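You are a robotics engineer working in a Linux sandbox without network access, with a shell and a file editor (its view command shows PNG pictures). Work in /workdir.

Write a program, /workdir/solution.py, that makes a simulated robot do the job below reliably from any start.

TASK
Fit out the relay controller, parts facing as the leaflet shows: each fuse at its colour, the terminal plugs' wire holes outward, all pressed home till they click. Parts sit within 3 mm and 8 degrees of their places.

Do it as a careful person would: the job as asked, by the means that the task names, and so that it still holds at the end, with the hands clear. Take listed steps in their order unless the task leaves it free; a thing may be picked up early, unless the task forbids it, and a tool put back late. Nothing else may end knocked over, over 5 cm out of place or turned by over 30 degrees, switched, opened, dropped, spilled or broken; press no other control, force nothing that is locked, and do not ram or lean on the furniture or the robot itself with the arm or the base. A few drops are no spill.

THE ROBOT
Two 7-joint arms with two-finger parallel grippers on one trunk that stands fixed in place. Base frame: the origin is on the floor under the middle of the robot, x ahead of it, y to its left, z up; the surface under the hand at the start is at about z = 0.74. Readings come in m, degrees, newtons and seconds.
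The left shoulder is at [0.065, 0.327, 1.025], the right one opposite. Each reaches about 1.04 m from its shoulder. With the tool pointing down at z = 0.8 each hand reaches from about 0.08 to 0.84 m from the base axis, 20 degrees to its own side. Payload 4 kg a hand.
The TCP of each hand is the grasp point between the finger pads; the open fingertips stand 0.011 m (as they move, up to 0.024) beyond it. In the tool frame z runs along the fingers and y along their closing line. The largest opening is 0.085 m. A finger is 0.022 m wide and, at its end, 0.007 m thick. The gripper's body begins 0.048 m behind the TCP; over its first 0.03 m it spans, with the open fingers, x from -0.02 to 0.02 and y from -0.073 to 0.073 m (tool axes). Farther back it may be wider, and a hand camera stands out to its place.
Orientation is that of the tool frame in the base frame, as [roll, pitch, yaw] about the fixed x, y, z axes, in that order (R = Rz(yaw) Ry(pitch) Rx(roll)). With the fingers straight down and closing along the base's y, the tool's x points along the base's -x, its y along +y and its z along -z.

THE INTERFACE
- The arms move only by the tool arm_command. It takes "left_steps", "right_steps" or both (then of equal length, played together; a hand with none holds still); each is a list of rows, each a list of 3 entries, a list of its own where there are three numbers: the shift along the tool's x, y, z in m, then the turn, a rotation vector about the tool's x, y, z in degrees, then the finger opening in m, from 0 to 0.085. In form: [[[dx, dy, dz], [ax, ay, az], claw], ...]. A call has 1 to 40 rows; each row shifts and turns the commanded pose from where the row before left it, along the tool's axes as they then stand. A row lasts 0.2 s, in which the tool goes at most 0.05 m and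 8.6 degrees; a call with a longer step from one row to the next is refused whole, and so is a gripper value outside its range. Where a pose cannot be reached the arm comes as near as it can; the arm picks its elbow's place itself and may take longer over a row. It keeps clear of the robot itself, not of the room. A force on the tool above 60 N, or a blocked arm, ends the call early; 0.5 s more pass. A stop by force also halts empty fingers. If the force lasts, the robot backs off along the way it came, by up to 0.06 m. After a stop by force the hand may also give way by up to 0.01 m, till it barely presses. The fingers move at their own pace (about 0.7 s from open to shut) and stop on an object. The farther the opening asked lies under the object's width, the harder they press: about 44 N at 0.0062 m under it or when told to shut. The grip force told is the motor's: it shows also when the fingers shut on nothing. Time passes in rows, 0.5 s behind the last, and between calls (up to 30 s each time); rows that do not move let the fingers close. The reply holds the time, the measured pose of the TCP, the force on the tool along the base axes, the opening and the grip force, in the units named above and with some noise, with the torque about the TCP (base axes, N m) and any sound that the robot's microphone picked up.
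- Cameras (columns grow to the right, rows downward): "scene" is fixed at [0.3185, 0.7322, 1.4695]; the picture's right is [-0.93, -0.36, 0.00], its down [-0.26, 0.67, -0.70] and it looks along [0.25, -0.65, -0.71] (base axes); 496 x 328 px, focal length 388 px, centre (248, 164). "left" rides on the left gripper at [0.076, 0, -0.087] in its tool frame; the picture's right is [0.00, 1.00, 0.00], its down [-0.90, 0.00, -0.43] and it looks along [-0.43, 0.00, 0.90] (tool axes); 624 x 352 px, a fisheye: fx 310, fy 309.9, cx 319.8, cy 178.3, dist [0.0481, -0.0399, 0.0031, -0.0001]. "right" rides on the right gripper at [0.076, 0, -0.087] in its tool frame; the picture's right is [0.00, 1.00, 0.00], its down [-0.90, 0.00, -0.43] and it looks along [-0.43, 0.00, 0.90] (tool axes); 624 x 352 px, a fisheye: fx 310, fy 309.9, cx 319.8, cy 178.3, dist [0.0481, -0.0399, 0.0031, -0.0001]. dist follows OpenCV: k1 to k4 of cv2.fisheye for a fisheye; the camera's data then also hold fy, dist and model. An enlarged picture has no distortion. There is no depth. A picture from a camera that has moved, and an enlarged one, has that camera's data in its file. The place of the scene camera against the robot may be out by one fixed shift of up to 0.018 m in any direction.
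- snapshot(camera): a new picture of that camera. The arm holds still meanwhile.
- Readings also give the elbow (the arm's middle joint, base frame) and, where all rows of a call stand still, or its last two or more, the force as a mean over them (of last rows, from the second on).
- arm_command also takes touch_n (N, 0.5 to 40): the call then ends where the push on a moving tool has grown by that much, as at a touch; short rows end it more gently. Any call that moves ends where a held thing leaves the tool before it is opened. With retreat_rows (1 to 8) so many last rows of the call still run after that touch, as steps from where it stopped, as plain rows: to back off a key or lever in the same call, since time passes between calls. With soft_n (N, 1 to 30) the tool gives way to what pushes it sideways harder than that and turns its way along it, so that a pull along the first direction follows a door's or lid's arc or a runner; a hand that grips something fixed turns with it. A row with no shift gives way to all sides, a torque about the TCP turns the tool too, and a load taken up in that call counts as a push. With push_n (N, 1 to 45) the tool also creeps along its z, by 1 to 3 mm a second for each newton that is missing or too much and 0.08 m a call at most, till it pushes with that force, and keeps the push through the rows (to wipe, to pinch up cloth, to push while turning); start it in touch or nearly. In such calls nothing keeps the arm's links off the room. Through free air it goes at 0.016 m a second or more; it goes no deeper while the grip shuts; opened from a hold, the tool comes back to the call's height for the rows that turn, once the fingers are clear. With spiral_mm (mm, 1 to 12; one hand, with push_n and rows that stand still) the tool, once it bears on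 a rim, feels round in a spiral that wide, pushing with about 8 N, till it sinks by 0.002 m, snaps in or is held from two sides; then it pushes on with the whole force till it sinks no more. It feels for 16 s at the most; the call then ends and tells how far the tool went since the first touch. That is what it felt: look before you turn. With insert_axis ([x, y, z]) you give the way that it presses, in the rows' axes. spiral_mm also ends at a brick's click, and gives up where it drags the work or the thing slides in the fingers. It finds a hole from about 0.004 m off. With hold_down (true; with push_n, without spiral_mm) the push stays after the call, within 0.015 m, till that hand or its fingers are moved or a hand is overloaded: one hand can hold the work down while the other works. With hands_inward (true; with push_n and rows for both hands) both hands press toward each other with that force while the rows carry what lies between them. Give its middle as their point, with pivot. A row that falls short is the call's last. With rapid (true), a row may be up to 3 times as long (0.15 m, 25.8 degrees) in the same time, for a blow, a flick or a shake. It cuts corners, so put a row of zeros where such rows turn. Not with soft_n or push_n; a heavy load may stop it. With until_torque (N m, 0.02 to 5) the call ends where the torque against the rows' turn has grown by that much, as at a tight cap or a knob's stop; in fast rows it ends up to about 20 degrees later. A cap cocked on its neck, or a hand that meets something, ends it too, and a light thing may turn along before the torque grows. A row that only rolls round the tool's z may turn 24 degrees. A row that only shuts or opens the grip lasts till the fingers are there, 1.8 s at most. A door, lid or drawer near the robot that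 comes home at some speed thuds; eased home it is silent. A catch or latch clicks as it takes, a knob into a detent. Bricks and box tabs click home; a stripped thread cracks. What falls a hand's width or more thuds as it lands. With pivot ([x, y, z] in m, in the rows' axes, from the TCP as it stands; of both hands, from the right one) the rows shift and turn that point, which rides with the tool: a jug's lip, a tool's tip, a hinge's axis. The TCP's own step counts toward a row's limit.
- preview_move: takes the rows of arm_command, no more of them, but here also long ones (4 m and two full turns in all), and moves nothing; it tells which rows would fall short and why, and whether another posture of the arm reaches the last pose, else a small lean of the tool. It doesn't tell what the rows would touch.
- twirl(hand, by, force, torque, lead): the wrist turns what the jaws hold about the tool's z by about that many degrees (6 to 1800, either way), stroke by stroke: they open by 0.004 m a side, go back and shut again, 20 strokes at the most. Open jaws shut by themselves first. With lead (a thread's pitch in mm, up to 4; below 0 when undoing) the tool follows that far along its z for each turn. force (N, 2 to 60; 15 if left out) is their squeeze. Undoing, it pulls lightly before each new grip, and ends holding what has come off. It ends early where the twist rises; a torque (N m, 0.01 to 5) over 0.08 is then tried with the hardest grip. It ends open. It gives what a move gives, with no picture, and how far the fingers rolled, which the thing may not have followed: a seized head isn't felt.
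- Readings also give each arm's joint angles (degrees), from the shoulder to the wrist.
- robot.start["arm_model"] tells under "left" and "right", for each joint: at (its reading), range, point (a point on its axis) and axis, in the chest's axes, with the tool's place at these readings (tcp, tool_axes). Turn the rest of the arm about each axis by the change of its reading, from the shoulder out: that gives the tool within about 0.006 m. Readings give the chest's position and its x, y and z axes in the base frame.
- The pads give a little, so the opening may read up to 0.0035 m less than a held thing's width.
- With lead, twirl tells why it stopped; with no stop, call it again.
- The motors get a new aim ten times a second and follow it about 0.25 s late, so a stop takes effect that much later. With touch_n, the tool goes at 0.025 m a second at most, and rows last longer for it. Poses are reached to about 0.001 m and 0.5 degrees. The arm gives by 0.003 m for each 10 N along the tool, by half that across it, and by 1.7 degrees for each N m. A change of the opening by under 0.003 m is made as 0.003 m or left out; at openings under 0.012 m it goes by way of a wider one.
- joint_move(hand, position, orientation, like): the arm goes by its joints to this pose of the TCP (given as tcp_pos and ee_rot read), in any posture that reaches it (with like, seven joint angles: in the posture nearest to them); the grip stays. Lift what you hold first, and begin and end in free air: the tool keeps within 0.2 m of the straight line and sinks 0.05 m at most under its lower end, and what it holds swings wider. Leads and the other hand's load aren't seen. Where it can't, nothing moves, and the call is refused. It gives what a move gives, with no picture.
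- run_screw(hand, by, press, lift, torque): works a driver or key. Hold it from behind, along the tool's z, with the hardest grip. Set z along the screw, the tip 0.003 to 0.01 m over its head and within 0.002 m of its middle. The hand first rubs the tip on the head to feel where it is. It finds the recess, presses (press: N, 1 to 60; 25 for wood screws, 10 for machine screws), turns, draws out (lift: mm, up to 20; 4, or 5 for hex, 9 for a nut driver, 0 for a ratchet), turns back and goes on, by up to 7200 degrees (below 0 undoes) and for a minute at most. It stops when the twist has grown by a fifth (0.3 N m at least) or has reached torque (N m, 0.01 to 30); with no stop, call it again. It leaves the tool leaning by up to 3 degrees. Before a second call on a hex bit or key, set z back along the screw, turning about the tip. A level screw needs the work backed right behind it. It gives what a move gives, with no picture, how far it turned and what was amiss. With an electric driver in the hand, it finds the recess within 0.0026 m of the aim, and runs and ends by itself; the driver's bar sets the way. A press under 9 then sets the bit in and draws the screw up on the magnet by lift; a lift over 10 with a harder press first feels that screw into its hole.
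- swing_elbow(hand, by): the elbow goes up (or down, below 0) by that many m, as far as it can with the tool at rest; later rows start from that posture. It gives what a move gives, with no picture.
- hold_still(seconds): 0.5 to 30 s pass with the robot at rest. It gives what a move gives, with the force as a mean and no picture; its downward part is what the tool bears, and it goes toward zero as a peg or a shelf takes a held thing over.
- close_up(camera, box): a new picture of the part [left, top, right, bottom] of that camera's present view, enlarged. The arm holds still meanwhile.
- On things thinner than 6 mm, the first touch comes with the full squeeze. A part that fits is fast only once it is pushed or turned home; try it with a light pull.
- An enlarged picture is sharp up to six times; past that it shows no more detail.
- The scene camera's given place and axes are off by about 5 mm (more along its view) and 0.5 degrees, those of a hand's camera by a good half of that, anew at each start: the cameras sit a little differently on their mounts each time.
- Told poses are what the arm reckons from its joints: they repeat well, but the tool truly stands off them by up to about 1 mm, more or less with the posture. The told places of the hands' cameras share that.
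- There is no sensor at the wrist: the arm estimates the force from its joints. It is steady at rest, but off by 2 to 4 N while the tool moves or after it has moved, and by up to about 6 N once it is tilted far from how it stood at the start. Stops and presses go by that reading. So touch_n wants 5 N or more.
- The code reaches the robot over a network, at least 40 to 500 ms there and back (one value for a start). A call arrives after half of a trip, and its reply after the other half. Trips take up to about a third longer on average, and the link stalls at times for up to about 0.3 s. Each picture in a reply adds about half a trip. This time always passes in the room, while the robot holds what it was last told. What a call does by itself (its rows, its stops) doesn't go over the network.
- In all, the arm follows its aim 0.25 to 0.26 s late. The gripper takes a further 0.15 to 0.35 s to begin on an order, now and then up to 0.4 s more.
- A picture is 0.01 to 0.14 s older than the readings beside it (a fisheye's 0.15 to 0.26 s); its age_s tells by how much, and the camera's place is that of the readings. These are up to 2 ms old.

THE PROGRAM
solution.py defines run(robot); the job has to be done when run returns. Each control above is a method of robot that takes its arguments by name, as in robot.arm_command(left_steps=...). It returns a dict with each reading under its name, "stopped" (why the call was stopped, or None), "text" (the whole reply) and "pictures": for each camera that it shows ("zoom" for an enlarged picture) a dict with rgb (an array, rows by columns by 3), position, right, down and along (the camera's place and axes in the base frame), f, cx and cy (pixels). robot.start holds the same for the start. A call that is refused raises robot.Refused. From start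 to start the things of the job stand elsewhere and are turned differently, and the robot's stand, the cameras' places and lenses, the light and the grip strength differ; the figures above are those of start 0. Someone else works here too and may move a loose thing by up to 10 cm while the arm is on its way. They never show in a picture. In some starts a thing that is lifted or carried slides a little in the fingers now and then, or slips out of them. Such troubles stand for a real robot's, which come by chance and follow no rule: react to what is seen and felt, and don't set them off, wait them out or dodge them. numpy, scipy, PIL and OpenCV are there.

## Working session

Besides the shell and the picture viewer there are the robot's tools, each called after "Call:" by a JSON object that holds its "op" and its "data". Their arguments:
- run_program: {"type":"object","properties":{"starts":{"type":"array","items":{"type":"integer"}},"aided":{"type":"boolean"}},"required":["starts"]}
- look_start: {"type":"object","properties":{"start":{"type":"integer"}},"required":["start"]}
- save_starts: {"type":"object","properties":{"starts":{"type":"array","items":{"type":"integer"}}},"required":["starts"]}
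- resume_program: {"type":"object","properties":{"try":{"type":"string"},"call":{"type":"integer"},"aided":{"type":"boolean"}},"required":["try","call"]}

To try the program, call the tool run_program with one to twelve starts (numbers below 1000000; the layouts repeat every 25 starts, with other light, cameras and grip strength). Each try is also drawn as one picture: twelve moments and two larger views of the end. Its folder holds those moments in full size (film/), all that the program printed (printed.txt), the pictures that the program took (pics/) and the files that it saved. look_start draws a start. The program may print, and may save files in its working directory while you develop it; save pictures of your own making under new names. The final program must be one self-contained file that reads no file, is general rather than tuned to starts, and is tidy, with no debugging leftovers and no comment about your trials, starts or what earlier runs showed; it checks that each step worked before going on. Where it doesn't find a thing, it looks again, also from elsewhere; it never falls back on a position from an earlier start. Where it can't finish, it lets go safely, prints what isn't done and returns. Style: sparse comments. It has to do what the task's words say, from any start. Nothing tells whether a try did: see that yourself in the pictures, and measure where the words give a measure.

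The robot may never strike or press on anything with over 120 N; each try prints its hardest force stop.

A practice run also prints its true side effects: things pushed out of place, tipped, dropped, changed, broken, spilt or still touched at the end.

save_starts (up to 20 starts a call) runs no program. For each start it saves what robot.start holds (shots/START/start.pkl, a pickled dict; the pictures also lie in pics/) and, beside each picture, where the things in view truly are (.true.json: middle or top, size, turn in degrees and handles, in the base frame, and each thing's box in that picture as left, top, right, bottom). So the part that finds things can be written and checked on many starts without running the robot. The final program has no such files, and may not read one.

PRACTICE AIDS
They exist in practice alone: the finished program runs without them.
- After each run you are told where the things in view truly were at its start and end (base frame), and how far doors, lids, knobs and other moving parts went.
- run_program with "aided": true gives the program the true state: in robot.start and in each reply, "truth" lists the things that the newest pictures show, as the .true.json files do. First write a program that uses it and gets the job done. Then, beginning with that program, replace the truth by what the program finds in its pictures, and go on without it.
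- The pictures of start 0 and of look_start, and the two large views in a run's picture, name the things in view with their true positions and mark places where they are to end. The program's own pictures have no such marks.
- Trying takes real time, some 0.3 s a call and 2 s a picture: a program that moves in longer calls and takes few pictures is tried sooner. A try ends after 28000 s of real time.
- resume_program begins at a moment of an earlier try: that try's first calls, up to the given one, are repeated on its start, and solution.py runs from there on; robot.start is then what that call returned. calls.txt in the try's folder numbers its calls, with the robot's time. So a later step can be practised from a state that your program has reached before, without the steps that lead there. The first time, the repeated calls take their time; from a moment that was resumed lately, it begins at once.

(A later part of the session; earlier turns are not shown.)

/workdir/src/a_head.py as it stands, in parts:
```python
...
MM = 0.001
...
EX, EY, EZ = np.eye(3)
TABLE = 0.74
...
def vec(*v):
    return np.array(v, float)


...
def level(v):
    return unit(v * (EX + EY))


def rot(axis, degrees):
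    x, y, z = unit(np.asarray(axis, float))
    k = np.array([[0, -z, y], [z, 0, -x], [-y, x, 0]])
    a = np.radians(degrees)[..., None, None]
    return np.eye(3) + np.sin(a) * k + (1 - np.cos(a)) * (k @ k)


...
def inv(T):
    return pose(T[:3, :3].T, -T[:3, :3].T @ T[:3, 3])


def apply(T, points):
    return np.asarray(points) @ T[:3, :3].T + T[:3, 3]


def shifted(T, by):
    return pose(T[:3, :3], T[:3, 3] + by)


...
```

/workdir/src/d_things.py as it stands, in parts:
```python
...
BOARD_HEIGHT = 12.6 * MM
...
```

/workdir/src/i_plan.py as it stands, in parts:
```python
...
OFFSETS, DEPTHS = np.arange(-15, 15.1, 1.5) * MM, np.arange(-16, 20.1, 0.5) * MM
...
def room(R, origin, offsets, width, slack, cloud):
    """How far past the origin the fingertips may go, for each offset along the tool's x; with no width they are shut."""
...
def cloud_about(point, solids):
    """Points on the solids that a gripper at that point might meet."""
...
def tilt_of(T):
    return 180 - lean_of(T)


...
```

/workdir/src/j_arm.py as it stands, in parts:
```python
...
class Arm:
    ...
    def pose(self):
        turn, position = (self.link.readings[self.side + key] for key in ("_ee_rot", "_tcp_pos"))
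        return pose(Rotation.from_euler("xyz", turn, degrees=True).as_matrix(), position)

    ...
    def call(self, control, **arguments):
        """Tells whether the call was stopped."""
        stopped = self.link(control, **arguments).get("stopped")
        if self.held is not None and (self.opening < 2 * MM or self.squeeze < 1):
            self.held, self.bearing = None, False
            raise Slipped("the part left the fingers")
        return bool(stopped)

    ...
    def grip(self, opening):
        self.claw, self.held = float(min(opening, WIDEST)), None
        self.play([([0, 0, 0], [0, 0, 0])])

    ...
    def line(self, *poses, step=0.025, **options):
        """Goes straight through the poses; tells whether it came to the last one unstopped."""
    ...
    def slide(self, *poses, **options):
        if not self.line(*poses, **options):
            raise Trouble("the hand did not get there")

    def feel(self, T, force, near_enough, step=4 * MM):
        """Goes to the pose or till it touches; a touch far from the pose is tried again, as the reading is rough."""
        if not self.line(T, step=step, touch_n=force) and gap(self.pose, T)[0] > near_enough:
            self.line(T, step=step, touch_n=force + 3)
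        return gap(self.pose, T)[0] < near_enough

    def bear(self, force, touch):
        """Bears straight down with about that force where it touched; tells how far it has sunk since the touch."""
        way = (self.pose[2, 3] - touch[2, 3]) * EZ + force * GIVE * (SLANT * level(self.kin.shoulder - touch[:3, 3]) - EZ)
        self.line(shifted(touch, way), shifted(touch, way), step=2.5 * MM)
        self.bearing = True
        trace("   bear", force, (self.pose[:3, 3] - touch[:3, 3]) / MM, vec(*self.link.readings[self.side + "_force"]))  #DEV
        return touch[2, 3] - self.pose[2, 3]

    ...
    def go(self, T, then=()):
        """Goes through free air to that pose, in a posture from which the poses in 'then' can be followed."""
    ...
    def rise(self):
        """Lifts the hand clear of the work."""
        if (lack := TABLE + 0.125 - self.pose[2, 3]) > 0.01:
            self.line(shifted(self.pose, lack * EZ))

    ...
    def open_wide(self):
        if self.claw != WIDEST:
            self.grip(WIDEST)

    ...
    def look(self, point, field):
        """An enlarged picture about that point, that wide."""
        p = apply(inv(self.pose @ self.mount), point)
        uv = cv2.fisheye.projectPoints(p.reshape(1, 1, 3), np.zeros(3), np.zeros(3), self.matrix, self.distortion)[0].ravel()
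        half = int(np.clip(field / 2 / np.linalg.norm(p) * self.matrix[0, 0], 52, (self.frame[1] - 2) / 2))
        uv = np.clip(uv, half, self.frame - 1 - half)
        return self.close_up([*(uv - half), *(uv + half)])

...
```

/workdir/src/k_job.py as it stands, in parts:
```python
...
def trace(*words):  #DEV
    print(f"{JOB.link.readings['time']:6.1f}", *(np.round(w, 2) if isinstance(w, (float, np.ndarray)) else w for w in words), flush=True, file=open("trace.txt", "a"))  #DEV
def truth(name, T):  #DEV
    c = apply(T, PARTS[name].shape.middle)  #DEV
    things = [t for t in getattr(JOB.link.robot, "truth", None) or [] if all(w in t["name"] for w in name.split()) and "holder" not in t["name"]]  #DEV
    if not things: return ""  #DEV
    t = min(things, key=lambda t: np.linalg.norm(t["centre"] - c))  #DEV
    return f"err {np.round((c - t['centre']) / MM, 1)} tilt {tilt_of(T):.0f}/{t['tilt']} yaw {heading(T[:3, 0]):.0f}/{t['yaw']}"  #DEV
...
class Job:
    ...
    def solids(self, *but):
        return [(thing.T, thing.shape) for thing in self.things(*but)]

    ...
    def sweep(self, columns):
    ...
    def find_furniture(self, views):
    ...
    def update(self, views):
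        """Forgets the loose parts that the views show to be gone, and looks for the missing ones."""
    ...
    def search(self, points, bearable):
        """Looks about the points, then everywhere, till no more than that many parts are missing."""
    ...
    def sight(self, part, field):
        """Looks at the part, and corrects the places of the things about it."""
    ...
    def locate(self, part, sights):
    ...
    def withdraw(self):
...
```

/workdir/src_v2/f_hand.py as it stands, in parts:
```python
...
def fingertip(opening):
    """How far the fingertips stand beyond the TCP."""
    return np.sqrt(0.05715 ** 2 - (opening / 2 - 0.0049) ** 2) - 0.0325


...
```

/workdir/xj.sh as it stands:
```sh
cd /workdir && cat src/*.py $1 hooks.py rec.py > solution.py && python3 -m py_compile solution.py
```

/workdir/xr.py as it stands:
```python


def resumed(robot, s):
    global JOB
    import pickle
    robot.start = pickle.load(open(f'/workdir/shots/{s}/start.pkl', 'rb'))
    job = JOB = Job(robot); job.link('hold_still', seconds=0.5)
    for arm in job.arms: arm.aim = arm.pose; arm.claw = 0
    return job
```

```bash
cd /workdir && grep -E "gripped|TROUBLE|EXC|->" runs/034_start4/trace.txt | head -30; grep -E "fuse ->|gripped" runs/032_start2/trace.txt | head -24; cat hooks.py rec.py | head -60
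```

```text
 437.7 yellow fuse -> drag right [ 7.52 -2.74  0.  ] -5.71
 480.5 yellow fuse -> table 87 right [0.61 0.05 0.76] tilt 88 lean 2>3 w 22 cost 46.0 gentle shallow rough
 513.7  gripped 13.6 of 22.0 [ 0.59  0.17 -0.54] [ 1.9 -0.2  2.4] 4.3
 515.4 EXC Slipped('the part left the fingers')
 517.0 yellow fuse -> table 87 right [0.61 0.05 0.76] tilt 88 lean 2>3 w 22 cost 46.0 gentle shallow rough
 545.7  gripped 18.0 of 18.9 [ 0.82 -0.04 -1.24] [ 0.1 -1.8  4.5] 3.0
 546.9 EXC Slipped('the part left the fingers')
 548.4 yellow fuse -> table 87 right [0.61 0.05 0.76] tilt 88 lean 2>3 w 19 cost 43.0 gentle shallow rough
 578.9  gripped 13.9 of 18.9 [0.65 1.91 0.08] [1.6 1.7 2.5] 2.9
 581.5 EXC Slipped('the part left the fingers')
 582.9 yellow fuse -> drag right [6.13 5.14 0.  ] -2.81
 623.4 yellow fuse -> table 87 right [0.61 0.05 0.76] tilt 88 lean 2>3 w 19 cost 42.4 gentle shallow rough
 658.5  gripped 13.6 of 18.9 [ 0.26 -0.53  0.07] [ 0.1 -1.2  1.8] 1.6
 659.8 EXC Trouble('the fingers did not close on the yellow fuse')
 661.4 yellow fuse -> table 87 right [0.61 0.05 0.76] tilt 88 lean 2>3 w 19 cost 42.4 gentle shallow rough
 700.3  gripped 12.8 of 18.9 [ 0.32 -0.89  0.47] [0.1 0.1 0.7] 0.4
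 701.7 EXC Trouble('the fingers did not close on the yellow fuse')
 719.5 yellow fuse -> table 87 left [0.62 0.04 0.76] tilt 88 lean 2>3 w 19 cost 42.7 gentle shallow rough
 751.0  gripped 12.8 of 18.9 [-0.3  -0.44  0.68] [0.3 0.5 1. ] 1.1
 752.4 EXC Trouble('the fingers did not close on the yellow fuse')
 754.0 yellow fuse -> drag left [ 2.08 11.82  0.  ] -4.28
 801.6 yellow fuse -> table 87 left [0.62 0.04 0.76] tilt 88 lean 2>3 w 19 cost 42.2 gentle shallow rough
 832.3  gripped 18.0 of 18.9 [ 0.24 -1.87 -1.42] [-1.5 -0.1  5. ] 2.7
 833.6 EXC Slipped('the part left the fingers')
 835.2 yellow fuse -> table 87 left [0.62 0.04 0.76] tilt 87 lean 3>3 w 19 cost 42.3 gentle shallow rough
 863.8  gripped 18.0 of 18.9 [ 0.03 -1.49 -0.54] [-1.1 -1.5  3.8] 3.9
 865.2 EXC Slipped('the part left the fingers')
 866.8 yellow fuse -> table 87 left [0.62 0.04 0.76] tilt 88 lean 2>3 w 19 cost 42.2 gentle shallow rough
 895.3  gripped 17.7 of 18.9 [-0.02 -0.72 -0.52] [ 1.4 -1.4  3.1] 2.8
 896.5 EXC Slipped('the part left the fingers')
  48.9 red fuse -> seat right [0.58 0.13 0.75] tilt 0 lean 0>0 w 6 cost 1.1
  97.4  gripped 5.6 of 5.8 [-0.12  0.24  0.45] [-0.9  0.3  1.2] 21.4
 128.9 blue fuse -> table 87 left [0.56 0.27 0.74] tilt 87 lean 3>3 w 19 cost 18.0
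 151.9 blue fuse -> table 87 left [0.56 0.27 0.74] tilt 88 lean 2>3 w 19 cost 13.5
 172.9  gripped 18.5 of 19.1 [-0.11  0.4   0.  ] [0.2 0.7 1.2] 22.8
 198.6 blue fuse -> seat right [0.4  0.18 0.74] tilt 87 lean 67>20 w 19 cost 6.6
 220.7  gripped 19.1 of 19.1 [ 0.2  -0.32 -0.1 ] [-1.6  0.  -0.5] 23.3
 251.4 yellow fuse -> table 87 right [0.54 0.11 0.74] tilt 87 lean 3>3 w 25 cost 20.0
 281.6  gripped 25.1 of 25.31 [-0.32  2.6  -0.66] [0.5 2.  3.6] 2.5
 299.4 yellow fuse -> seat right [0.4  0.18 0.74] tilt 87 lean 67>20 w 19 cost 6.1
 321.9  gripped 19.1 of 19.1 [0.17 0.33 0.  ] [-0.6 -1.  -0.3] 22.8
 358.1 green fuse -> seat right [0.58 0.18 0.75] tilt 0 lean 10>10 w 6 cost 1.3
 379.4  gripped 5.6 of 5.8 [ 0.01 -0.04 -0.85] [-1.3  0.  -0.1] 21.5
 430.7  gripped 21.1 of 21.1 [-0.3  -0.31  0.07] [-0.6  0.   1.2] 22.8
 472.6  gripped 20.8 of 21.1 [-0.32 -0.5   0.25] [-0.8 -0.6  0.7] 22.7
 520.3  gripped 21.1 of 21.1 [-0.33 -0.45 -0.32] [-0.6  1.4  0.7] 22.6
 571.8  gripped 21.1 of 21.1 [-0.22 -0.45  0.54] [-2.1  0.7  1.9] 22.9
 631.1  gripped 20.8 of 21.1 [-0.07 -0.11 -0.84] [0.7 1.1 1.7] 23.1
 673.1  gripped 20.8 of 21.1 [0.39 0.52 0.15] [0.9 0.2 1.1] 22.6
 735.1  gripped 47.9 of 48.0 [ 0.01  0.06 -0.02] [-0.9  1.   1.1] 22.8
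 776.2  gripped 50.2 of 50.0 [ 0.24 -0.23 -0.06] [-0.7 -0.6  1.3] 23.2
 827.5  gripped 28.1 of 28.0 [-0.16  0.11 -0.25] [-0.1  0.   0. ] 22.8
 883.8  gripped 18.5 of 18.97 [-0.19 -0.1   0.19] [-0.5  0.1  0.6] 22.9
 942.3  gripped 27.1 of 27.0 [-0.04 -0.14 -0.84] [-0.4  0.3  3. ] 22.8
def _hooks(path):
    import pickle
    f=open(path,'wb')
    def put(job,part,**k):
        k.update(name=part.name,t=job.link.readings['time'],things=[(t.name if t.name!='rack' else RACKS.index(t.shape),t.T) for t in job.things(part)]); pickle.dump(k,f); f.flush()
    vi=View.__init__
    def init(self,picture,*a):
        vi(self,picture,*a); self.rec=dict(pic={x:y for x,y in picture.items() if x!='rgb'},args=[np.copy(x) for x in a],truth=JOB.link.robot.truth); JOB.last=self
    View.__init__=init
    ch,lo,sh,gr=Job.check_hold,Job.locate,Job.shown_on_board,Job.grasp
    def check_hold(job,part,view,*a):
        held=job.arm.held
        try: return ch(job,part,view,*a)
        finally: put(job,part,what='held',held=held,new=job.arm.held,view=view.rec)
    def locate(job,part,sights):
        T=part.T
        try: return lo(job,part,sights)
        finally: put(job,part,what='locate',T=T,new=part.T,placed=part.placed,views=[s.view.rec for s in sights])
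    def shown(job,part,*a):
        try: return sh(job,part,*a)
        finally: put(job,part,what='shown',new=part.T,view=JOB.last.rec)
    def grasp(job,part,move):
        put(job,part,what='grasp',new=part.T,tips=move.tips,width=move.width,way=move.way,view=JOB.last.rec); return gr(job,part,move)
    Job.check_hold,Job.locate,Job.shown_on_board,Job.grasp=check_hold,locate,shown,grasp


# DEV recorder
import pickle as _pickle
class _Rec:
    def __init__(s, robot):
        s._r = robot; s.start = robot.start; s.Refused = robot.Refused; s._f = open('log.pkl', 'wb'); s._n = 0; s._k = 0; s.truth = None
        s._put('start', {}, robot.start)
    def _put(s, name, k, o):
        if isinstance(o, dict):
            o = dict(o); o['pictures'] = {c: {a: b for a, b in p.items() if a != 'rgb'} for c, p in o.get('pictures', {}).items()}
        _pickle.dump((name, k, o), s._f); s._f.flush()
    def __getattr__(s, name):
        def call(**k):
            s._n += 1
            try: o = getattr(s._r, name)(**k)
            except s.Refused as e:
                s._put(name, k, str(e)); raise
            for p in o.get('pictures', {}).values(): p['k'] = s._k; s._k += 1
            s.truth = o.get('truth') or getattr(s, '__dict__').get('truth')
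            s._put(name, k, o); return o
        return call
_run = run
def run(robot):
    _hooks('fits.pkl'); _run(_Rec(robot))
```

```bash
cd /workdir && cat xr.py > x11.py && cat >> x11.py <<'E'
def F(arm): return vec(*arm.link.readings[arm.side+'_force'])
def run(robot):
    job=resumed(robot,4); rng=np.random.default_rng(5)
    views=job.sweep([('left',0.1,((0.5,0),(0.62,0))),('right',-0.1,((0.62,0),(0.5,0)))]); job.find_furniture(views)
    job.missing=lambda: [] if job.loose else ['yellow fuse']; job.update(views)
    arm=job.arm
    for b,c in [(1.9,0),(1.9,16),(1.9,14),(1.2,0),(4.6,0),(4.6,8),(1.9,0),(1.9,16),(1.9,14),(1.2,0),(4.6,0),(4.6,8)]:
        try:
            if not job.loose: job.search([job.board.middle],0)
            part=job.loose[0]
            y=level(part.T[:3,2]); R=np.stack([np.cross(y,-EZ),y,-EZ],1)
            if R[0,0]>0: R=R*vec(-1,-1,1)
            arm.open_wide()
            top=pose(R,part.middle+0.06*EZ)
            arm.go(shifted(top,0.03*EZ),[pose(R,part.middle+.02*EZ)]); arm.slide(top)
            job.locate(part,[job.sight(part,0.11)])
            y=level(part.T[:3,2]); R=np.stack([np.cross(y,-EZ),y,-EZ],1)
            if R[0,0]>0: R=R*vec(-1,-1,1)
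            op=0.025
            mid=part.middle*(EX+EY)+(TABLE+BOARD_HEIGHT)*EZ
            tool=pose(R,mid+fingertip(op)*EZ)
            trace("TRIAL",b,c,part.middle*1000,inv(job.board.T)[:3]@np.r_[part.middle,1]*1000, tilt_of(part.T))
            arm.grip(op); arm.slide(shifted(tool,0.03*EZ)); arm.feel(shifted(tool,2*MM*EZ),8,2*MM,5*MM)
            arm.line(shifted(tool,-6*MM*EZ),step=1.5*MM,touch_n=6); trace("  touch",(arm.pose-tool)[:3,3]/MM,F(arm))
            touch=arm.pose
            for f in (3,6,9): arm.bear(f,touch)
            arm.bear(4,touch); low=(arm.pose-tool)[2,3]
            w=18.9*MM if b<3 else 12.4*MM
            arm.line(shifted(tool,(low+b*MM+fingertip(w)-fingertip(op))*EZ)); trace("  backed",(arm.pose-tool)[:3,3]/MM,F(arm))
            arm.grip(c*MM); trace("  shut",arm.opening/MM,arm.squeeze,(arm.pose-tool)[:3,3]/MM,F(arm))
            arm.call('hold_still',seconds=0.5); trace("  still",arm.opening/MM,arm.squeeze,F(arm))
            T=arm.pose
            arm.line(shifted(T,0.014*EZ),step=3*MM); trace("  lifted",arm.opening/MM,arm.squeeze)
            arm.line(shifted(T,0.06*EZ)); arm.line(shifted(T,0.06*EZ+0.03*EX),shifted(T,0.06*EZ)); trace("  CARRIED",arm.opening/MM,arm.squeeze)
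            arm.look(part.middle+0.06*EZ,0.09); trace("   ",truth(part.name,shifted(part.T,0.06*EZ)))
            arm.line(shifted(T,0.012*EZ)); arm.line(shifted(T,0.5*MM*EZ),step=3*MM); arm.grip(op); arm.line(shifted(T,0.06*EZ),step=0.012)
        except Exception as e:
            trace("EXC",repr(e)); job.arm.rise()
    job.withdraw()
E
bash xj.sh x11.py
```

```text
(no output)
```

Call:
{"op": "resume_program", "data": {"try": "runs/033_start4", "call": 179, "aided": true}}

```text
start 4: the program ran to its end; ended at 870 s after 343 calls; force stops 0; side effects: none; picture: runs/035_start4/film.png
truly, at the start (base frame, m): red fuse middle [0.63, 0.231, 0.754], turned -90.0 degrees; blue fuse middle [0.5, 0.409, 0.742], turned 75.0 degrees; yellow fuse middle [0.728, -0.001, 0.742], turned -105.0 degrees; green fuse middle [0.657, 0.214, 0.742], turned 67.0 degrees; green terminal plug middle [0.382, 0.224, 0.746], turned 102.0 degrees; green terminal plug middle [0.555, 0.279, 0.756], turned -90.0 degrees; green terminal plug middle [0.481, 0.183, 0.746], turned -106.0 degrees; green terminal plug middle [0.555, 0.183, 0.756], turned -90.0 degrees; blue display module middle [0.492, 0.01, 0.749], turned 121.0 degrees; purple control module middle [0.541, -0.392, 0.749], turned -23.0 degrees; red radio module middle [0.744, -0.207, 0.754], turned -49.0 degrees; white knob middle [0.812, -0.293, 0.748], turned -140.0 degrees; orange relay middle [0.678, 0.318, 0.75], turned 99.0 degrees; orange relay middle [0.734, 0.255, 0.765], turned -89.0 degrees; orange relay middle [0.735, 0.207, 0.765], turned -89.0 degrees; orange relay middle [0.673, 0.153, 0.75], turned -48.0 degrees
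truly, at the end (base frame, m): red fuse middle [0.63, 0.231, 0.754], turned -90.0 degrees; blue fuse middle [0.402, 0.08, 0.742], turned 120.0 degrees; yellow fuse middle [0.61, 0.057, 0.755], turned 21.0 degrees; green fuse middle [0.657, 0.214, 0.742], turned 67.0 degrees; green terminal plug middle [0.382, 0.224, 0.746], turned 102.0 degrees; green terminal plug middle [0.555, 0.279, 0.756], turned -90.0 degrees; green terminal plug middle [0.481, 0.183, 0.746], turned -106.0 degrees; green terminal plug middle [0.555, 0.183, 0.756], turned -90.0 degrees; blue display module middle [0.492, 0.01, 0.749], turned 121.0 degrees; purple control module middle [0.541, -0.392, 0.749], turned -23.0 degrees; red radio module middle [0.744, -0.207, 0.754], turned -49.0 degrees; white knob middle [0.812, -0.293, 0.748], turned -140.0 degrees; orange relay middle [0.678, 0.318, 0.75], turned 99.0 degrees; orange relay middle [0.734, 0.255, 0.765], turned -89.0 degrees; orange relay middle [0.735, 0.207, 0.765], turned -89.0 degrees; orange relay middle [0.673, 0.153, 0.75], turned -48.0 degrees
```

```bash
cd /workdir && cut -c1-130 runs/035_start4/trace.txt | grep -v -E "vias|camera|board" | head -110
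```

```text
 437.6    found yellow fuse [0.61 0.06 0.76] err [ 0.6 -0.4  0.1] tilt 87/87 yaw 21/21.0
 449.1  locate 1.59 0.96 1.3 err [-0.3 -0.   0.1] tilt 88/87 yaw 22/21.0
 449.1 TRIAL 1.9 0 [609.68  57.   755.09] [-77.26  -0.13   2.51] 87.52
 458.0   touch [-0.18  1.2   7.86] [-0.3 -2.2  1.7]
 459.2    bear 3 [ 0.  -0.4 -0.1] [ 0.8 -0.2  3.4]
 460.3    bear 6 [ 0.  -0.4 -0.1] [ 0.  -0.4  5.9]
 461.5    bear 9 [ 0.  -0.4 -0.1] [ 0.5 -0.8  8.4]
 462.9    bear 4 [ 0.  -0.4 -0.1] [ 0.2 -0.3  4.9]
 464.0   backed [ 0.22 -1.3   8.56] [-0.2 -0.9  0.9]
 465.4   shut 0.0 24.5 [ 0.22 -1.5   9.76] [-0.2 -0.7  0.6]
 466.6   still 0.0 24.2 [-0.1 -0.7  0.4]
 468.4   lifted 0.0 23.8
 471.2   CARRIED 0.0 24.0
 472.4     err [-0.3 -0.  60.1] tilt 88/87 yaw 22/21.0
 484.2  locate 1.55 0.47 0.27 err [-0.7  0.3  0.1] tilt 88/87 yaw 22/21.0
 484.2 TRIAL 1.9 16 [609.35  57.33 755.09] [-77.25  -0.1    2.52] 87.52
 493.1   touch [-0.25  0.37  7.76] [ 0.1 -0.5  1.5]
 494.2    bear 3 [0.  0.1 0. ] [-0.5 -0.9  3.4]
 495.4    bear 6 [-0.1  0.   0. ] [0.2 0.1 5.5]
 496.6    bear 9 [-0.1  0.   0. ] [1.4 0.9 6.1]
 498.0    bear 4 [-0.1  0.   0. ] [0.8 0.6 4.3]
 498.9   backed [-0.15 -0.83  9.96] [ 1.  -0.5  0.2]
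 500.3   shut 15.9 0.1 [-0.15 -0.63 10.06] [ 0.8 -0.2  0.2]
 501.6   still 15.9 0.2 [ 0.9 -0.4  0.3]
 503.3   lifted 15.9 0.1
 506.1   CARRIED 15.9 0.0
 507.4     err [-0.7  0.3 60.1] tilt 88/87 yaw 22/21.0
 519.1  locate 1.59 0.34 0.04 err [-0.3  0.2  0.1] tilt 88/87 yaw -158/21.0
 519.1 TRIAL 1.9 14 [609.67  57.2  755.09] [-77.28  -0.11   2.52] 87.52
 527.8   touch [-0.57  0.5   7.86] [ 0.8 -0.9 -0.5]
 529.0    bear 3 [ 0.5 -0.4  0. ] [1.7 1.2 2.2]
 530.1    bear 6 [ 0.5 -0.4 -0.1] [0.9 0.9 4.7]
 531.3    bear 9 [ 0.5 -0.5  0. ] [2.2 1.5 5.6]
 532.7    bear 4 [ 0.5 -0.4 -0.1] [1.6 1.3 3.5]
 533.7   backed [ 0.53 -1.    9.86] [ 0.4 -0.8 -0.2]
 535.0   shut 13.9 0.1 [ 0.53 -0.8   9.96] [ 0.2 -0.8 -0.4]
 536.3   still 13.9 0.1 [ 0.2 -0.8 -0.6]
 538.1   lifted 13.9 0.0
 540.9   CARRIED 13.9 0.1
 542.2     err [-0.3  0.2 60.1] tilt 88/87 yaw 22/21.0
 554.0  locate 1.54 0.13 0.14 err [-0.3  0.1  0.1] tilt 88/87 yaw -158/21.0
 554.0 TRIAL 1.2 0 [609.72  57.08 755.09] [-77.22  -0.08   2.5 ] 87.52
 563.0   touch [-0.32  1.22  7.86] [ 0.3 -1.   1.1]
 564.2    bear 3 [-0.1 -0.4 -0.1] [1.  0.7 2.9]
 565.4    bear 6 [-0.1 -0.4 -0.1] [0.2 0.6 5.4]
 566.5    bear 9 [-0.2 -0.4 -0.1] [1.2 0.9 6.3]
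 567.9    bear 4 [-0.1 -0.4 -0.1] [0.6 0.8 4.2]
 568.9   backed [ 0.28 -1.58  8.76] [ 0.3  0.1 -0.1]
 570.3   shut 0.0 24.7 [ 0.18 -1.18  8.86] [0.4 0.2 0. ]
 571.5   still 0.0 25.0 [0.2 0.3 0. ]
 573.3   lifted 0.0 24.6
 576.0   CARRIED 0.0 25.3
 577.3     err [-0.3  0.1 60.1] tilt 88/87 yaw 22/21.0
 589.1  locate 1.54 0.22 0.22 err [-0.5 -0.   0.1] tilt 88/87 yaw 22/21.0
 589.1 TRIAL 4.6 0 [609.53  56.98 755.09] [-77.26  -0.12   2.51] 87.52
 597.9   touch [-0.13  0.02  7.76] [-1.  -1.7  2.6]
 599.1    bear 3 [-0.1  0.1  0. ] [0.1 0.3 4.4]
 600.3    bear 6 [ 0.  -0.2  0. ] [1.  0.9 6. ]
 601.4    bear 9 [ 0.  -0.2  0. ] [0.9 0.9 7.3]
 602.8    bear 4 [ 0.1 -0.3  0. ] [-0.1  0.5  5.2]
 603.8   backed [-0.03 -0.08 13.56] [-0.9 -0.9  0. ]
 605.4   shut 0.0 22.5 [-0.03 -0.48 13.06] [-0.8 -0.5  0.1]
 606.6   still 0.0 22.6 [-0.8 -0.7 -0.2]
 608.4   lifted 0.0 22.4
 611.1   CARRIED 0.0 22.2
 612.4     err [-0.5 -0.  60.1] tilt 88/87 yaw 22/21.0
 624.0  locate 1.55 0.21 0.22 err [-0.4  0.2  0.1] tilt 88/87 yaw -158/21.0
 624.0 TRIAL 4.6 8 [609.59  57.18 755.09] [-77.31  -0.12   2.53] 87.52
 632.6   touch [1.01 0.52 7.86] [-1.2 -1.3  2.1]
 633.8    bear 3 [ 0.  -0.2  0.1] [0.  0.2 3.5]
 635.0    bear 6 [ 0.  -0.3  0.1] [-0.7 -0.2  5.8]
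 636.2    bear 9 [ 0.  -0.4  0.1] [0.4 0.4 6.7]
 637.5    bear 4 [ 0.  -0.3  0.1] [-0.2  0.2  4.7]
 638.5   backed [ 0.61 -0.68 12.66] [ 0.3 -2.7  0.9]
 639.9   shut 7.5 0.1 [ 0.41 -0.48 12.26] [ 0.4 -2.4  1.2]
 641.2   still 7.5 0.1 [ 0.2 -2.3  1.3]
 642.9   lifted 7.5 0.1
 645.8   CARRIED 7.5 0.0
 647.1     err [-0.4  0.2 60.1] tilt 88/87 yaw 22/21.0
 658.9  locate 1.57 0.15 0.25 err [-0.5  0.1  0.1] tilt 88/87 yaw 22/21.0
 658.9 TRIAL 1.9 0 [609.49  57.07 755.09] [-77.28  -0.13   2.53] 87.52
 667.5   touch [-0.19  0.33  7.96] [ 0.6 -1.3  1.2]
 668.7    bear 3 [ 0.  -0.3 -0.1] [1.7 0.5 2.7]
 669.9    bear 6 [ 0.  -0.3 -0.1] [0.9 0.4 5.3]
 671.0    bear 9 [ 0.  -0.4  0. ] [2.3 0.9 6.2]
 672.4    bear 4 [ 0.  -0.4 -0.1] [1.6 0.7 4. ]
 673.4   backed [ 0.01 -1.37  9.66] [ 0.5 -1.4 -0.6]
 674.9   shut 0.0 21.9 [ 0.11 -1.07  9.86] [ 0.5 -1.2 -0.8]
 676.2   still 0.0 22.2 [ 0.6 -1.3 -0.8]
 678.0   lifted 0.0 22.2
 680.7   CARRIED 0.0 22.2
 682.0     err [-0.5  0.1 60.1] tilt 88/87 yaw 22/21.0
 693.6  locate 1.56 0.15 0.17 err [-0.4 -0.1  0.1] tilt 88/87 yaw -158/21.0
 693.6 TRIAL 1.9 16 [609.56  56.94 755.09] [-77.24  -0.16   2.55] 87.52
 702.4   touch [-0.46  0.36  7.86] [ 0.1 -1.7  1.8]
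 703.6    bear 3 [0.4 0.  0. ] [2.  0.7 3.7]
 704.7    bear 6 [ 0.3 -0.4  0. ] [ 2.9 -0.1  6.1]
 705.9    bear 9 [ 0.3 -0.5  0. ] [2.8 0.5 7.3]
 707.3    bear 4 [ 0.3 -0.4  0. ] [ 2.1 -0.7  5.6]
 708.3   backed [-0.46 -0.74  9.66] [ 1.1 -0.9  0.5]
 709.6   shut 15.9 0.0 [ 0.54 -0.24  9.96] [ 0.9 -1.5  0.4]
 710.9   still 15.9 0.0 [ 0.8 -1.4  0.4]
 712.7   lifted 15.9 0.0
 715.4   CARRIED 15.9 0.1
 716.7     err [-0.4 -0.1 60.1] tilt 88/87 yaw 22/21.0
 728.3  locate 1.55 0.26 0.1 err [-0.6  0.2  0.1] tilt 88/87 yaw 22/21.0
 728.3 TRIAL 1.9 14 [609.42  57.15 755.09] [-77.29  -0.16   2.57] 87.52
 736.8   touch [0.48 1.85 7.86] [ 0.3 -1.4  2. ]
 738.0    bear 3 [ 0.2 -0.5  0.1] [ 0.  -0.8  4. ]
 739.2    bear 6 [ 0.2 -0.6  0. ] [ 0.5 -0.3  5.9]
```

```bash
cd /workdir && python3 - <<'E'
s=open('x11.py').read()
s=s.replace("""            tool=pose(R,mid+fingertip(op)*EZ)
""","""            cloud=cloud_about(mid,job.solids(part)); cloud=cloud[cloud[:,2]>mid[2]+2*MM]
            ok=room(R,mid,OFFSETS,18.9*MM,1.5*MM,cloud)>-1e-4
            if not ok.any(): trace("NO ROOM"); break
            off=OFFSETS[ok][np.abs(OFFSETS[ok]).argmin()]; trace("off",off/MM)
            tool=pose(R,mid+fingertip(op)*EZ+off*R[:,0])
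""").replace("for f in (3,6,9): arm.bear(f,touch)\n","pass\n")
s=s.replace("[(1.9,0),(1.9,16),(1.9,14),(1.2,0),(4.6,0),(4.6,8),(1.9,0),(1.9,16),(1.9,14),(1.2,0),(4.6,0),(4.6,8)]","[(0.7,15),(0.7,0),(1.2,15),(1.2,0),(3.1,0),(3.1,8),(0.7,15),(0.7,0),(1.2,15),(1.2,0)]")
open('x11.py','w').write(s)
E
bash xj.sh x11.py
```

```text
(no output)
```

Call:
{"op": "resume_program", "data": {"try": "runs/033_start4", "call": 179, "aided": true}}

```text
start 4: the program ran to its end; ended at 458 s after 36 calls; force stops 0; side effects: none; picture: runs/036_start4/film.png
truly, at the start (base frame, m): red fuse middle [0.63, 0.231, 0.754], turned -90.0 degrees; blue fuse middle [0.5, 0.409, 0.742], turned 75.0 degrees; yellow fuse middle [0.728, -0.001, 0.742], turned -105.0 degrees; green fuse middle [0.657, 0.214, 0.742], turned 67.0 degrees; green terminal plug middle [0.382, 0.224, 0.746], turned 102.0 degrees; green terminal plug middle [0.555, 0.279, 0.756], turned -90.0 degrees; green terminal plug middle [0.481, 0.183, 0.746], turned -106.0 degrees; green terminal plug middle [0.555, 0.183, 0.756], turned -90.0 degrees; blue display module middle [0.492, 0.01, 0.749], turned 121.0 degrees; purple control module middle [0.541, -0.392, 0.749], turned -23.0 degrees; red radio module middle [0.744, -0.207, 0.754], turned -49.0 degrees; white knob middle [0.812, -0.293, 0.748], turned -140.0 degrees; orange relay middle [0.678, 0.318, 0.75], turned 99.0 degrees; orange relay middle [0.734, 0.255, 0.765], turned -89.0 degrees; orange relay middle [0.735, 0.207, 0.765], turned -89.0 degrees; orange relay middle [0.673, 0.153, 0.75], turned -48.0 degrees
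truly, at the end (base frame, m): red fuse middle [0.63, 0.231, 0.754], turned -90.0 degrees; blue fuse middle [0.402, 0.08, 0.742], turned 120.0 degrees; yellow fuse middle [0.61, 0.057, 0.755], turned 21.0 degrees; green fuse middle [0.657, 0.214, 0.742], turned 67.0 degrees; green terminal plug middle [0.382, 0.224, 0.746], turned 102.0 degrees; green terminal plug middle [0.555, 0.279, 0.756], turned -90.0 degrees; green terminal plug middle [0.481, 0.183, 0.746], turned -106.0 degrees; green terminal plug middle [0.555, 0.183, 0.756], turned -90.0 degrees; blue display module middle [0.492, 0.01, 0.749], turned 121.0 degrees; purple control module middle [0.541, -0.392, 0.749], turned -23.0 degrees; red radio module middle [0.744, -0.207, 0.754], turned -49.0 degrees; white knob middle [0.812, -0.293, 0.748], turned -140.0 degrees; orange relay middle [0.678, 0.318, 0.75], turned 99.0 degrees; orange relay middle [0.734, 0.255, 0.765], turned -89.0 degrees; orange relay middle [0.735, 0.207, 0.765], turned -89.0 degrees; orange relay middle [0.673, 0.153, 0.75], turned -48.0 degrees
```

```bash
cd /workdir && cut -c1-100 runs/036_start4/trace.txt | grep -v -E "vias|camera|board|still|locate" | head -110
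```

```text
 437.8    found yellow fuse [0.61 0.06 0.76] err [ 0.5 -0.5  0.1] tilt 87/87 yaw 21/21.0
 449.6 NO ROOM
```

```bash
cd /workdir && cat xr.py > x11.py && cat >> x11.py <<'E'
def F(arm): return vec(*arm.link.readings[arm.side+'_force'])
def run(robot):
    job=resumed(robot,4); rng=np.random.default_rng(5)
    views=job.sweep([('left',0.1,((0.4,0),(0.62,0))),('right',-0.1,((0.62,0),(0.4,0)))]); job.find_furniture(views)
    job.missing=lambda: [] if job.loose else ['blue fuse']; job.update(views)
    arm=job.arm
    for th,b,c in [(0,0.7,3.5),(0,0.7,30),(0,1.3,3.5),(0,1.3,30),(0,3.1,30),(0,3.1,4),(30,0.7,3.5),(30,0.7,30),(48,0.7,3.5),(48,0.7,30),(65,0.7,3.5),(65,0.7,30),(15,0.7,3.5),(15,0.7,30)]:
        try:
            if not job.loose: job.search([vec(0.4,0.08,0)],0)
            part=job.loose[0]
            def frame():
                y=rot(EZ,th)@level(part.T[:3,2]); R=np.stack([np.cross(y,-EZ),y,-EZ],1)
                return R*vec(-1,-1,1) if R[0,0]>0 else R
            arm.open_wide(); R=frame()
            top=pose(R,part.middle+0.06*EZ)
            arm.go(shifted(top,0.03*EZ),[pose(R,part.middle+.02*EZ)]); arm.slide(top)
            job.locate(part,[job.sight(part,0.11)]); R=frame()
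            pts=(apply(part.T,part.kind.hull)-part.middle)@R
            w=np.ptp(pts[:,1]); op=w+6*MM
            mid=part.middle*(EX+EY)+TABLE*EZ+R[:,1]*(pts[:,1].max()+pts[:,1].min())/2
            if b>3: mid=mid+3.25*MM*level(part.T[:3,2]); w=12.4*MM; op=19*MM
            tool=pose(R,mid+fingertip(op)*EZ)
            trace("TRIAL",th,b,c,"w",w/MM,part.middle*1000,tilt_of(part.T))
            arm.grip(op); arm.slide(shifted(tool,0.03*EZ)); arm.feel(shifted(tool,(2+3*(b>3))*MM*EZ),8,2*MM,5*MM)
            if b<3:
                arm.line(shifted(tool,-6*MM*EZ),step=1.5*MM,touch_n=6); trace("  touch",(arm.pose-tool)[:3,3]/MM,F(arm))
                arm.bear(4,arm.pose); low=(arm.pose-tool)[2,3]
            goal=shifted(tool,(low+b*MM+fingertip(w)-fingertip(op))*EZ)
            arm.line(goal); trace("  backed",(arm.pose-goal)[:3,3]/MM,F(arm))
            arm.grip(max(w-c*MM,0)); trace("  shut",arm.opening/MM,arm.squeeze,(arm.pose-goal)[:3,3]/MM,F(arm))
            T=arm.pose
            arm.line(shifted(T,0.014*EZ),step=3*MM); trace("  lifted",arm.opening/MM,arm.squeeze)
            arm.line(shifted(T,0.06*EZ)); arm.line(shifted(T,0.06*EZ+0.03*EX),shifted(T,0.06*EZ)); trace("  CARRIED",arm.opening/MM,arm.squeeze)
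            arm.look(part.middle+0.06*EZ,0.09); trace("   ",truth(part.name,shifted(part.T,0.06*EZ)))
            arm.line(shifted(T,0.012*EZ)); arm.line(shifted(T,0.5*MM*EZ),step=3*MM); arm.grip(op+3*MM); arm.line(shifted(T,0.06*EZ),step=0.012)
        except Exception as e:
            trace("EXC",repr(e)); job.arm.rise()
    job.withdraw()
E
bash xj.sh x11.py
```

```text
(no output)
```

Call:
{"op": "resume_program", "data": {"try": "runs/033_start4", "call": 179, "aided": true}}

```text
start 4: the program ran to its end; ended at 862 s after 321 calls; force stops 0; side effects: none; picture: runs/037_start4/film.png
truly, at the start (base frame, m): red fuse middle [0.63, 0.231, 0.754], turned -90.0 degrees; blue fuse middle [0.5, 0.409, 0.742], turned 75.0 degrees; yellow fuse middle [0.728, -0.001, 0.742], turned -105.0 degrees; green fuse middle [0.657, 0.214, 0.742], turned 67.0 degrees; green terminal plug middle [0.382, 0.224, 0.746], turned 102.0 degrees; green terminal plug middle [0.555, 0.279, 0.756], turned -90.0 degrees; green terminal plug middle [0.481, 0.183, 0.746], turned -106.0 degrees; green terminal plug middle [0.555, 0.183, 0.756], turned -90.0 degrees; blue display module middle [0.492, 0.01, 0.749], turned 121.0 degrees; purple control module middle [0.541, -0.392, 0.749], turned -23.0 degrees; red radio module middle [0.744, -0.207, 0.754], turned -49.0 degrees; white knob middle [0.812, -0.293, 0.748], turned -140.0 degrees; orange relay middle [0.678, 0.318, 0.75], turned 99.0 degrees; orange relay middle [0.734, 0.255, 0.765], turned -89.0 degrees; orange relay middle [0.735, 0.207, 0.765], turned -89.0 degrees; orange relay middle [0.673, 0.153, 0.75], turned -48.0 degrees
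truly, at the end (base frame, m): red fuse middle [0.63, 0.231, 0.754], turned -90.0 degrees; blue fuse middle [0.448, 0.121, 0.742], turned 154.0 degrees; yellow fuse middle [0.61, 0.057, 0.755], turned 21.0 degrees; green fuse middle [0.657, 0.214, 0.742], turned 67.0 degrees; green terminal plug middle [0.382, 0.224, 0.746], turned 102.0 degrees; green terminal plug middle [0.555, 0.279, 0.756], turned -90.0 degrees; green terminal plug middle [0.481, 0.183, 0.746], turned -106.0 degrees; green terminal plug middle [0.555, 0.183, 0.756], turned -90.0 degrees; blue display module middle [0.492, 0.01, 0.749], turned 121.0 degrees; purple control module middle [0.541, -0.392, 0.749], turned -23.0 degrees; red radio module middle [0.744, -0.207, 0.754], turned -49.0 degrees; white knob middle [0.812, -0.293, 0.748], turned -140.0 degrees; orange relay middle [0.678, 0.318, 0.75], turned 99.0 degrees; orange relay middle [0.734, 0.255, 0.765], turned -89.0 degrees; orange relay middle [0.735, 0.207, 0.765], turned -89.0 degrees; orange relay middle [0.673, 0.153, 0.75], turned -48.0 degrees
```

```bash
cd /workdir && cut -c1-100 runs/037_start4/trace.txt | grep -v -E "vias|camera|board|still|locate|bear" | head -110
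```

```text
 439.6    found blue fuse [0.4  0.08 0.74] err [-0.8 -1.1  0.6] tilt 88/87 yaw -60/120.0
 452.8 TRIAL 0 0.7 3.5 w 19.03 [400.67  79.7  742.57] 87.51
 460.2   touch [-0.33  0.23 -0.44] [ 1.2 -0.4  1.2]
 462.4   backed [ 0.17 -1.17 -0.12] [ 1.  -0.3 -0.2]
 463.7   shut 15.1 0.9 [ 0.07 -0.57  0.58] [ 1.5 -0.3  1.7]
 465.5   lifted 15.1 0.1
 468.3   CARRIED 15.1 0.0
 469.5     err [-1.3 -0.3 60.6] tilt 88/87 yaw -60/120.0
 481.3 TRIAL 0 0.7 30 w 19.03 [403.2   80.93 742.58] 87.51
 488.9   touch [-0.06  0.4  -0.44] [ 1.7 -0.5  1.9]
 491.1   backed [ 0.04 -0.8  -0.22] [1.8 0.  0.4]
 492.6   shut 0.0 20.0 [0.64 0.8  3.88] [0.5 1.  5.7]
 494.6   lifted 0.0 23.8
 497.5   CARRIED 0.0 24.1
 498.8     err [-6.8 -3.1 60.6] tilt 88/87 yaw -60/123.0
 510.2 TRIAL 0 1.3 3.5 w 19.03 [409.81  83.77 742.57] 87.55
 517.5   touch [ 0.33 -0.35 -0.44] [-0.2 -1.5  1.2]
 519.8   backed [-0.37  0.75 -0.02] [ 0.  -1.6  0. ]
 521.5   shut 15.7 0.3 [-0.47  0.45  0.08] [-0.3 -1.6 -0.2]
 523.3   lifted 15.1 0.0
 526.1   CARRIED 15.1 0.1
 527.3     err [-1.2 -1.2 60.6] tilt 88/87 yaw -59/121.0
 538.9 TRIAL 0 1.3 30 w 19.03 [413.33  85.32 742.57] 87.54
 546.4   touch [ 0.02 -0.29 -0.64] [-0.6 -0.5  1.8]
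 548.5   backed [-0.08 -0.29 -0.82] [ 0.  -0.5  0.8]
 550.3   shut 0.0 24.8 [0.32 1.41 3.48] [ 0.7 -1.3  4.6]
 552.1   lifted 0.0 24.9
 554.8   CARRIED 0.0 25.4
 556.1     err [-8.7 -4.7 60.6] tilt 88/87 yaw -60/118.0
 567.9 TRIAL 0 3.1 30 w 12.4 [421.95  90.19 742.56] 87.5
 574.5   backed [ 0.36 -0.43  0.21] [-0.2 -0.7  0.5]
 576.0   shut 0.0 24.5 [0.46 0.07 1.71] [ 0.  -0.7  3.1]
 577.8   lifted 0.0 24.7
 580.6   CARRIED 0.0 24.9
 581.8     err [-6.  -3.8 60.6] tilt 87/87 yaw -62/118.0
 593.6 TRIAL 0 3.1 4 w 12.4 [427.32  93.69 742.56] 87.5
 600.1   backed [ 0.09 -0.03  0.11] [ 1.2 -0.3  1.5]
 601.4   shut 9.3 0.0 [0.09 0.47 1.21] [ 0.7 -0.3  3.4]
 603.4   lifted 9.3 0.1
 606.2   CARRIED 9.3 0.0
 607.5     err [-1.7 -1.3 60.6] tilt 88/87 yaw -62/118.0
 620.7 TRIAL 30 0.7 3.5 w 24.93 [428.95  94.49 742.58] 87.56
 628.2   touch [-0.24  0.21 -0.57] [ 0.3 -1.7  1.2]
 630.4   backed [-0.04 -0.69 -0.48] [ 0.  -1.3  0.2]
 631.8   shut 21.2 0.4 [-0.04 -0.69  0.22] [ 0.3 -1.2  2.3]
 633.5   lifted 21.2 0.0
 636.3   CARRIED 21.2 0.0
 637.6     err [-1.  -0.5 60.6] tilt 88/87 yaw -62/123.0
 648.9 TRIAL 30 0.7 30 w 24.93 [430.13  94.93 742.57] 87.54
 656.6   touch [ 0.24  0.2  -0.47] [ 0.  -0.9  1.5]
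 658.8   backed [-0.46 -0.   -0.08] [ 0.3 -0.3  0.5]
 660.3   shut 0.0 21.4 [0.94 1.3  4.12] [ 0.  -0.2  6. ]
 661.6   lifted 0.0 23.3
 664.6   CARRIED 0.0 23.3
 665.8     err [-5.9 -6.1 60.6] tilt 88/87 yaw -57/153.0
 678.4 TRIAL 48 0.7 3.5 w 25.29 [435.48 100.54 742.57] 87.53
 686.6   touch [ 0.1   0.35 -0.53] [ 0.4 -1.3  2.2]
 688.8   backed [ 0.   -0.25 -0.29] [-0.1 -1.4  0.8]
 690.1   shut 22.9 4.6 [ 0.3  -0.25  0.51] [ 0.  -0.6  2.4]
 691.9   lifted 22.9 4.0
 694.8   CARRIED 22.9 4.8
 696.1     err [-1.5 -1.5 -0.4] tilt 88/76 yaw -27/148.0
 707.8 TRIAL 48 0.7 30 w 25.29 [437.12 101.38 742.57] 87.51
 715.4   touch [ 0.05 -0.26 -0.33] [-0.1 -1.6  2.3]
 717.5   backed [-0.25  0.14 -0.19] [ 0.4 -0.6  0.8]
 718.9   shut 22.9 30.9 [0.05 0.94 1.71] [ 0.3 -1.2  3.1]
 720.6   lifted 22.9 30.5
 723.4   CARRIED 22.9 30.8
 724.6     err [-0.9 -2.6 -1.4] tilt 88/74 yaw -32/145.0
 737.0 TRIAL 65 0.7 3.5 w 23.36 [438.11 103.55 742.57] 87.51
 744.5   touch [-0.02  0.34 -0.51] [ 0.4 -2.6  2.1]
 746.6   backed [-0.02 -0.66 -0.44] [ 1.3 -1.3  0.9]
 748.2   shut 21.5 4.4 [ 0.08 -0.46 -0.04] [ 1.3 -1.3  1.3]
 750.0   lifted 21.5 4.2
 752.8   CARRIED 21.5 4.4
 754.0     err [-0.9  0.5 -0.4] tilt 88/82 yaw -35/138.0
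 765.4 TRIAL 65 0.7 30 w 23.36 [439.13 103.01 742.57] 87.52
 773.0   touch [-0.61 -0.06 -0.51] [-0.1 -1.7  2. ]
 775.1   backed [ 0.89  0.24 -0.34] [ 0.  -1.6  0.2]
 776.5   shut 22.0 30.7 [0.59 0.54 0.16] [ 0.2 -1.   1.3]
 778.2   lifted 22.0 30.5
 781.0   CARRIED 22.0 30.6
 782.3     err [-1.9 -1.   0.6] tilt 88/87 yaw -43/133.0
 796.4 TRIAL 15 0.7 3.5 w 22.75 [438.86 102.3  742.57] 87.52
 803.8   touch [ 0.22 -0.22 -0.56] [-1.  -0.3  2. ]
 806.0   backed [-0.18 -0.02 -0.42] [-0.1 -0.7  0.4]
 807.3   shut 19.7 0.7 [0.42 0.08 0.68] [ 0.2 -0.6  2.2]
 809.1   lifted 19.1 0.0
 811.9   CARRIED 19.1 0.1
 813.1     err [ 0.9 -0.7 60.6] tilt 88/87 yaw -48/141.0
 825.2 TRIAL 15 0.7 30 w 22.75 [437.86 102.42 742.56] 87.5
 832.7   touch [-0.13  0.38 -0.56] [ 0.1 -1.1  1.3]
 834.9   backed [-0.13 -0.22  0.28] [-0.2 -0.6  0.3]
 836.8   shut 0.0 22.3 [0.67 0.48 4.78] [-0.3 -1.5  0.5]
 838.5   lifted 0.0 23.1
 841.3   CARRIED 0.0 22.2
 842.6     err [ -6.1 -10.6  60.6] tilt 87/87 yaw -39/150.0
```

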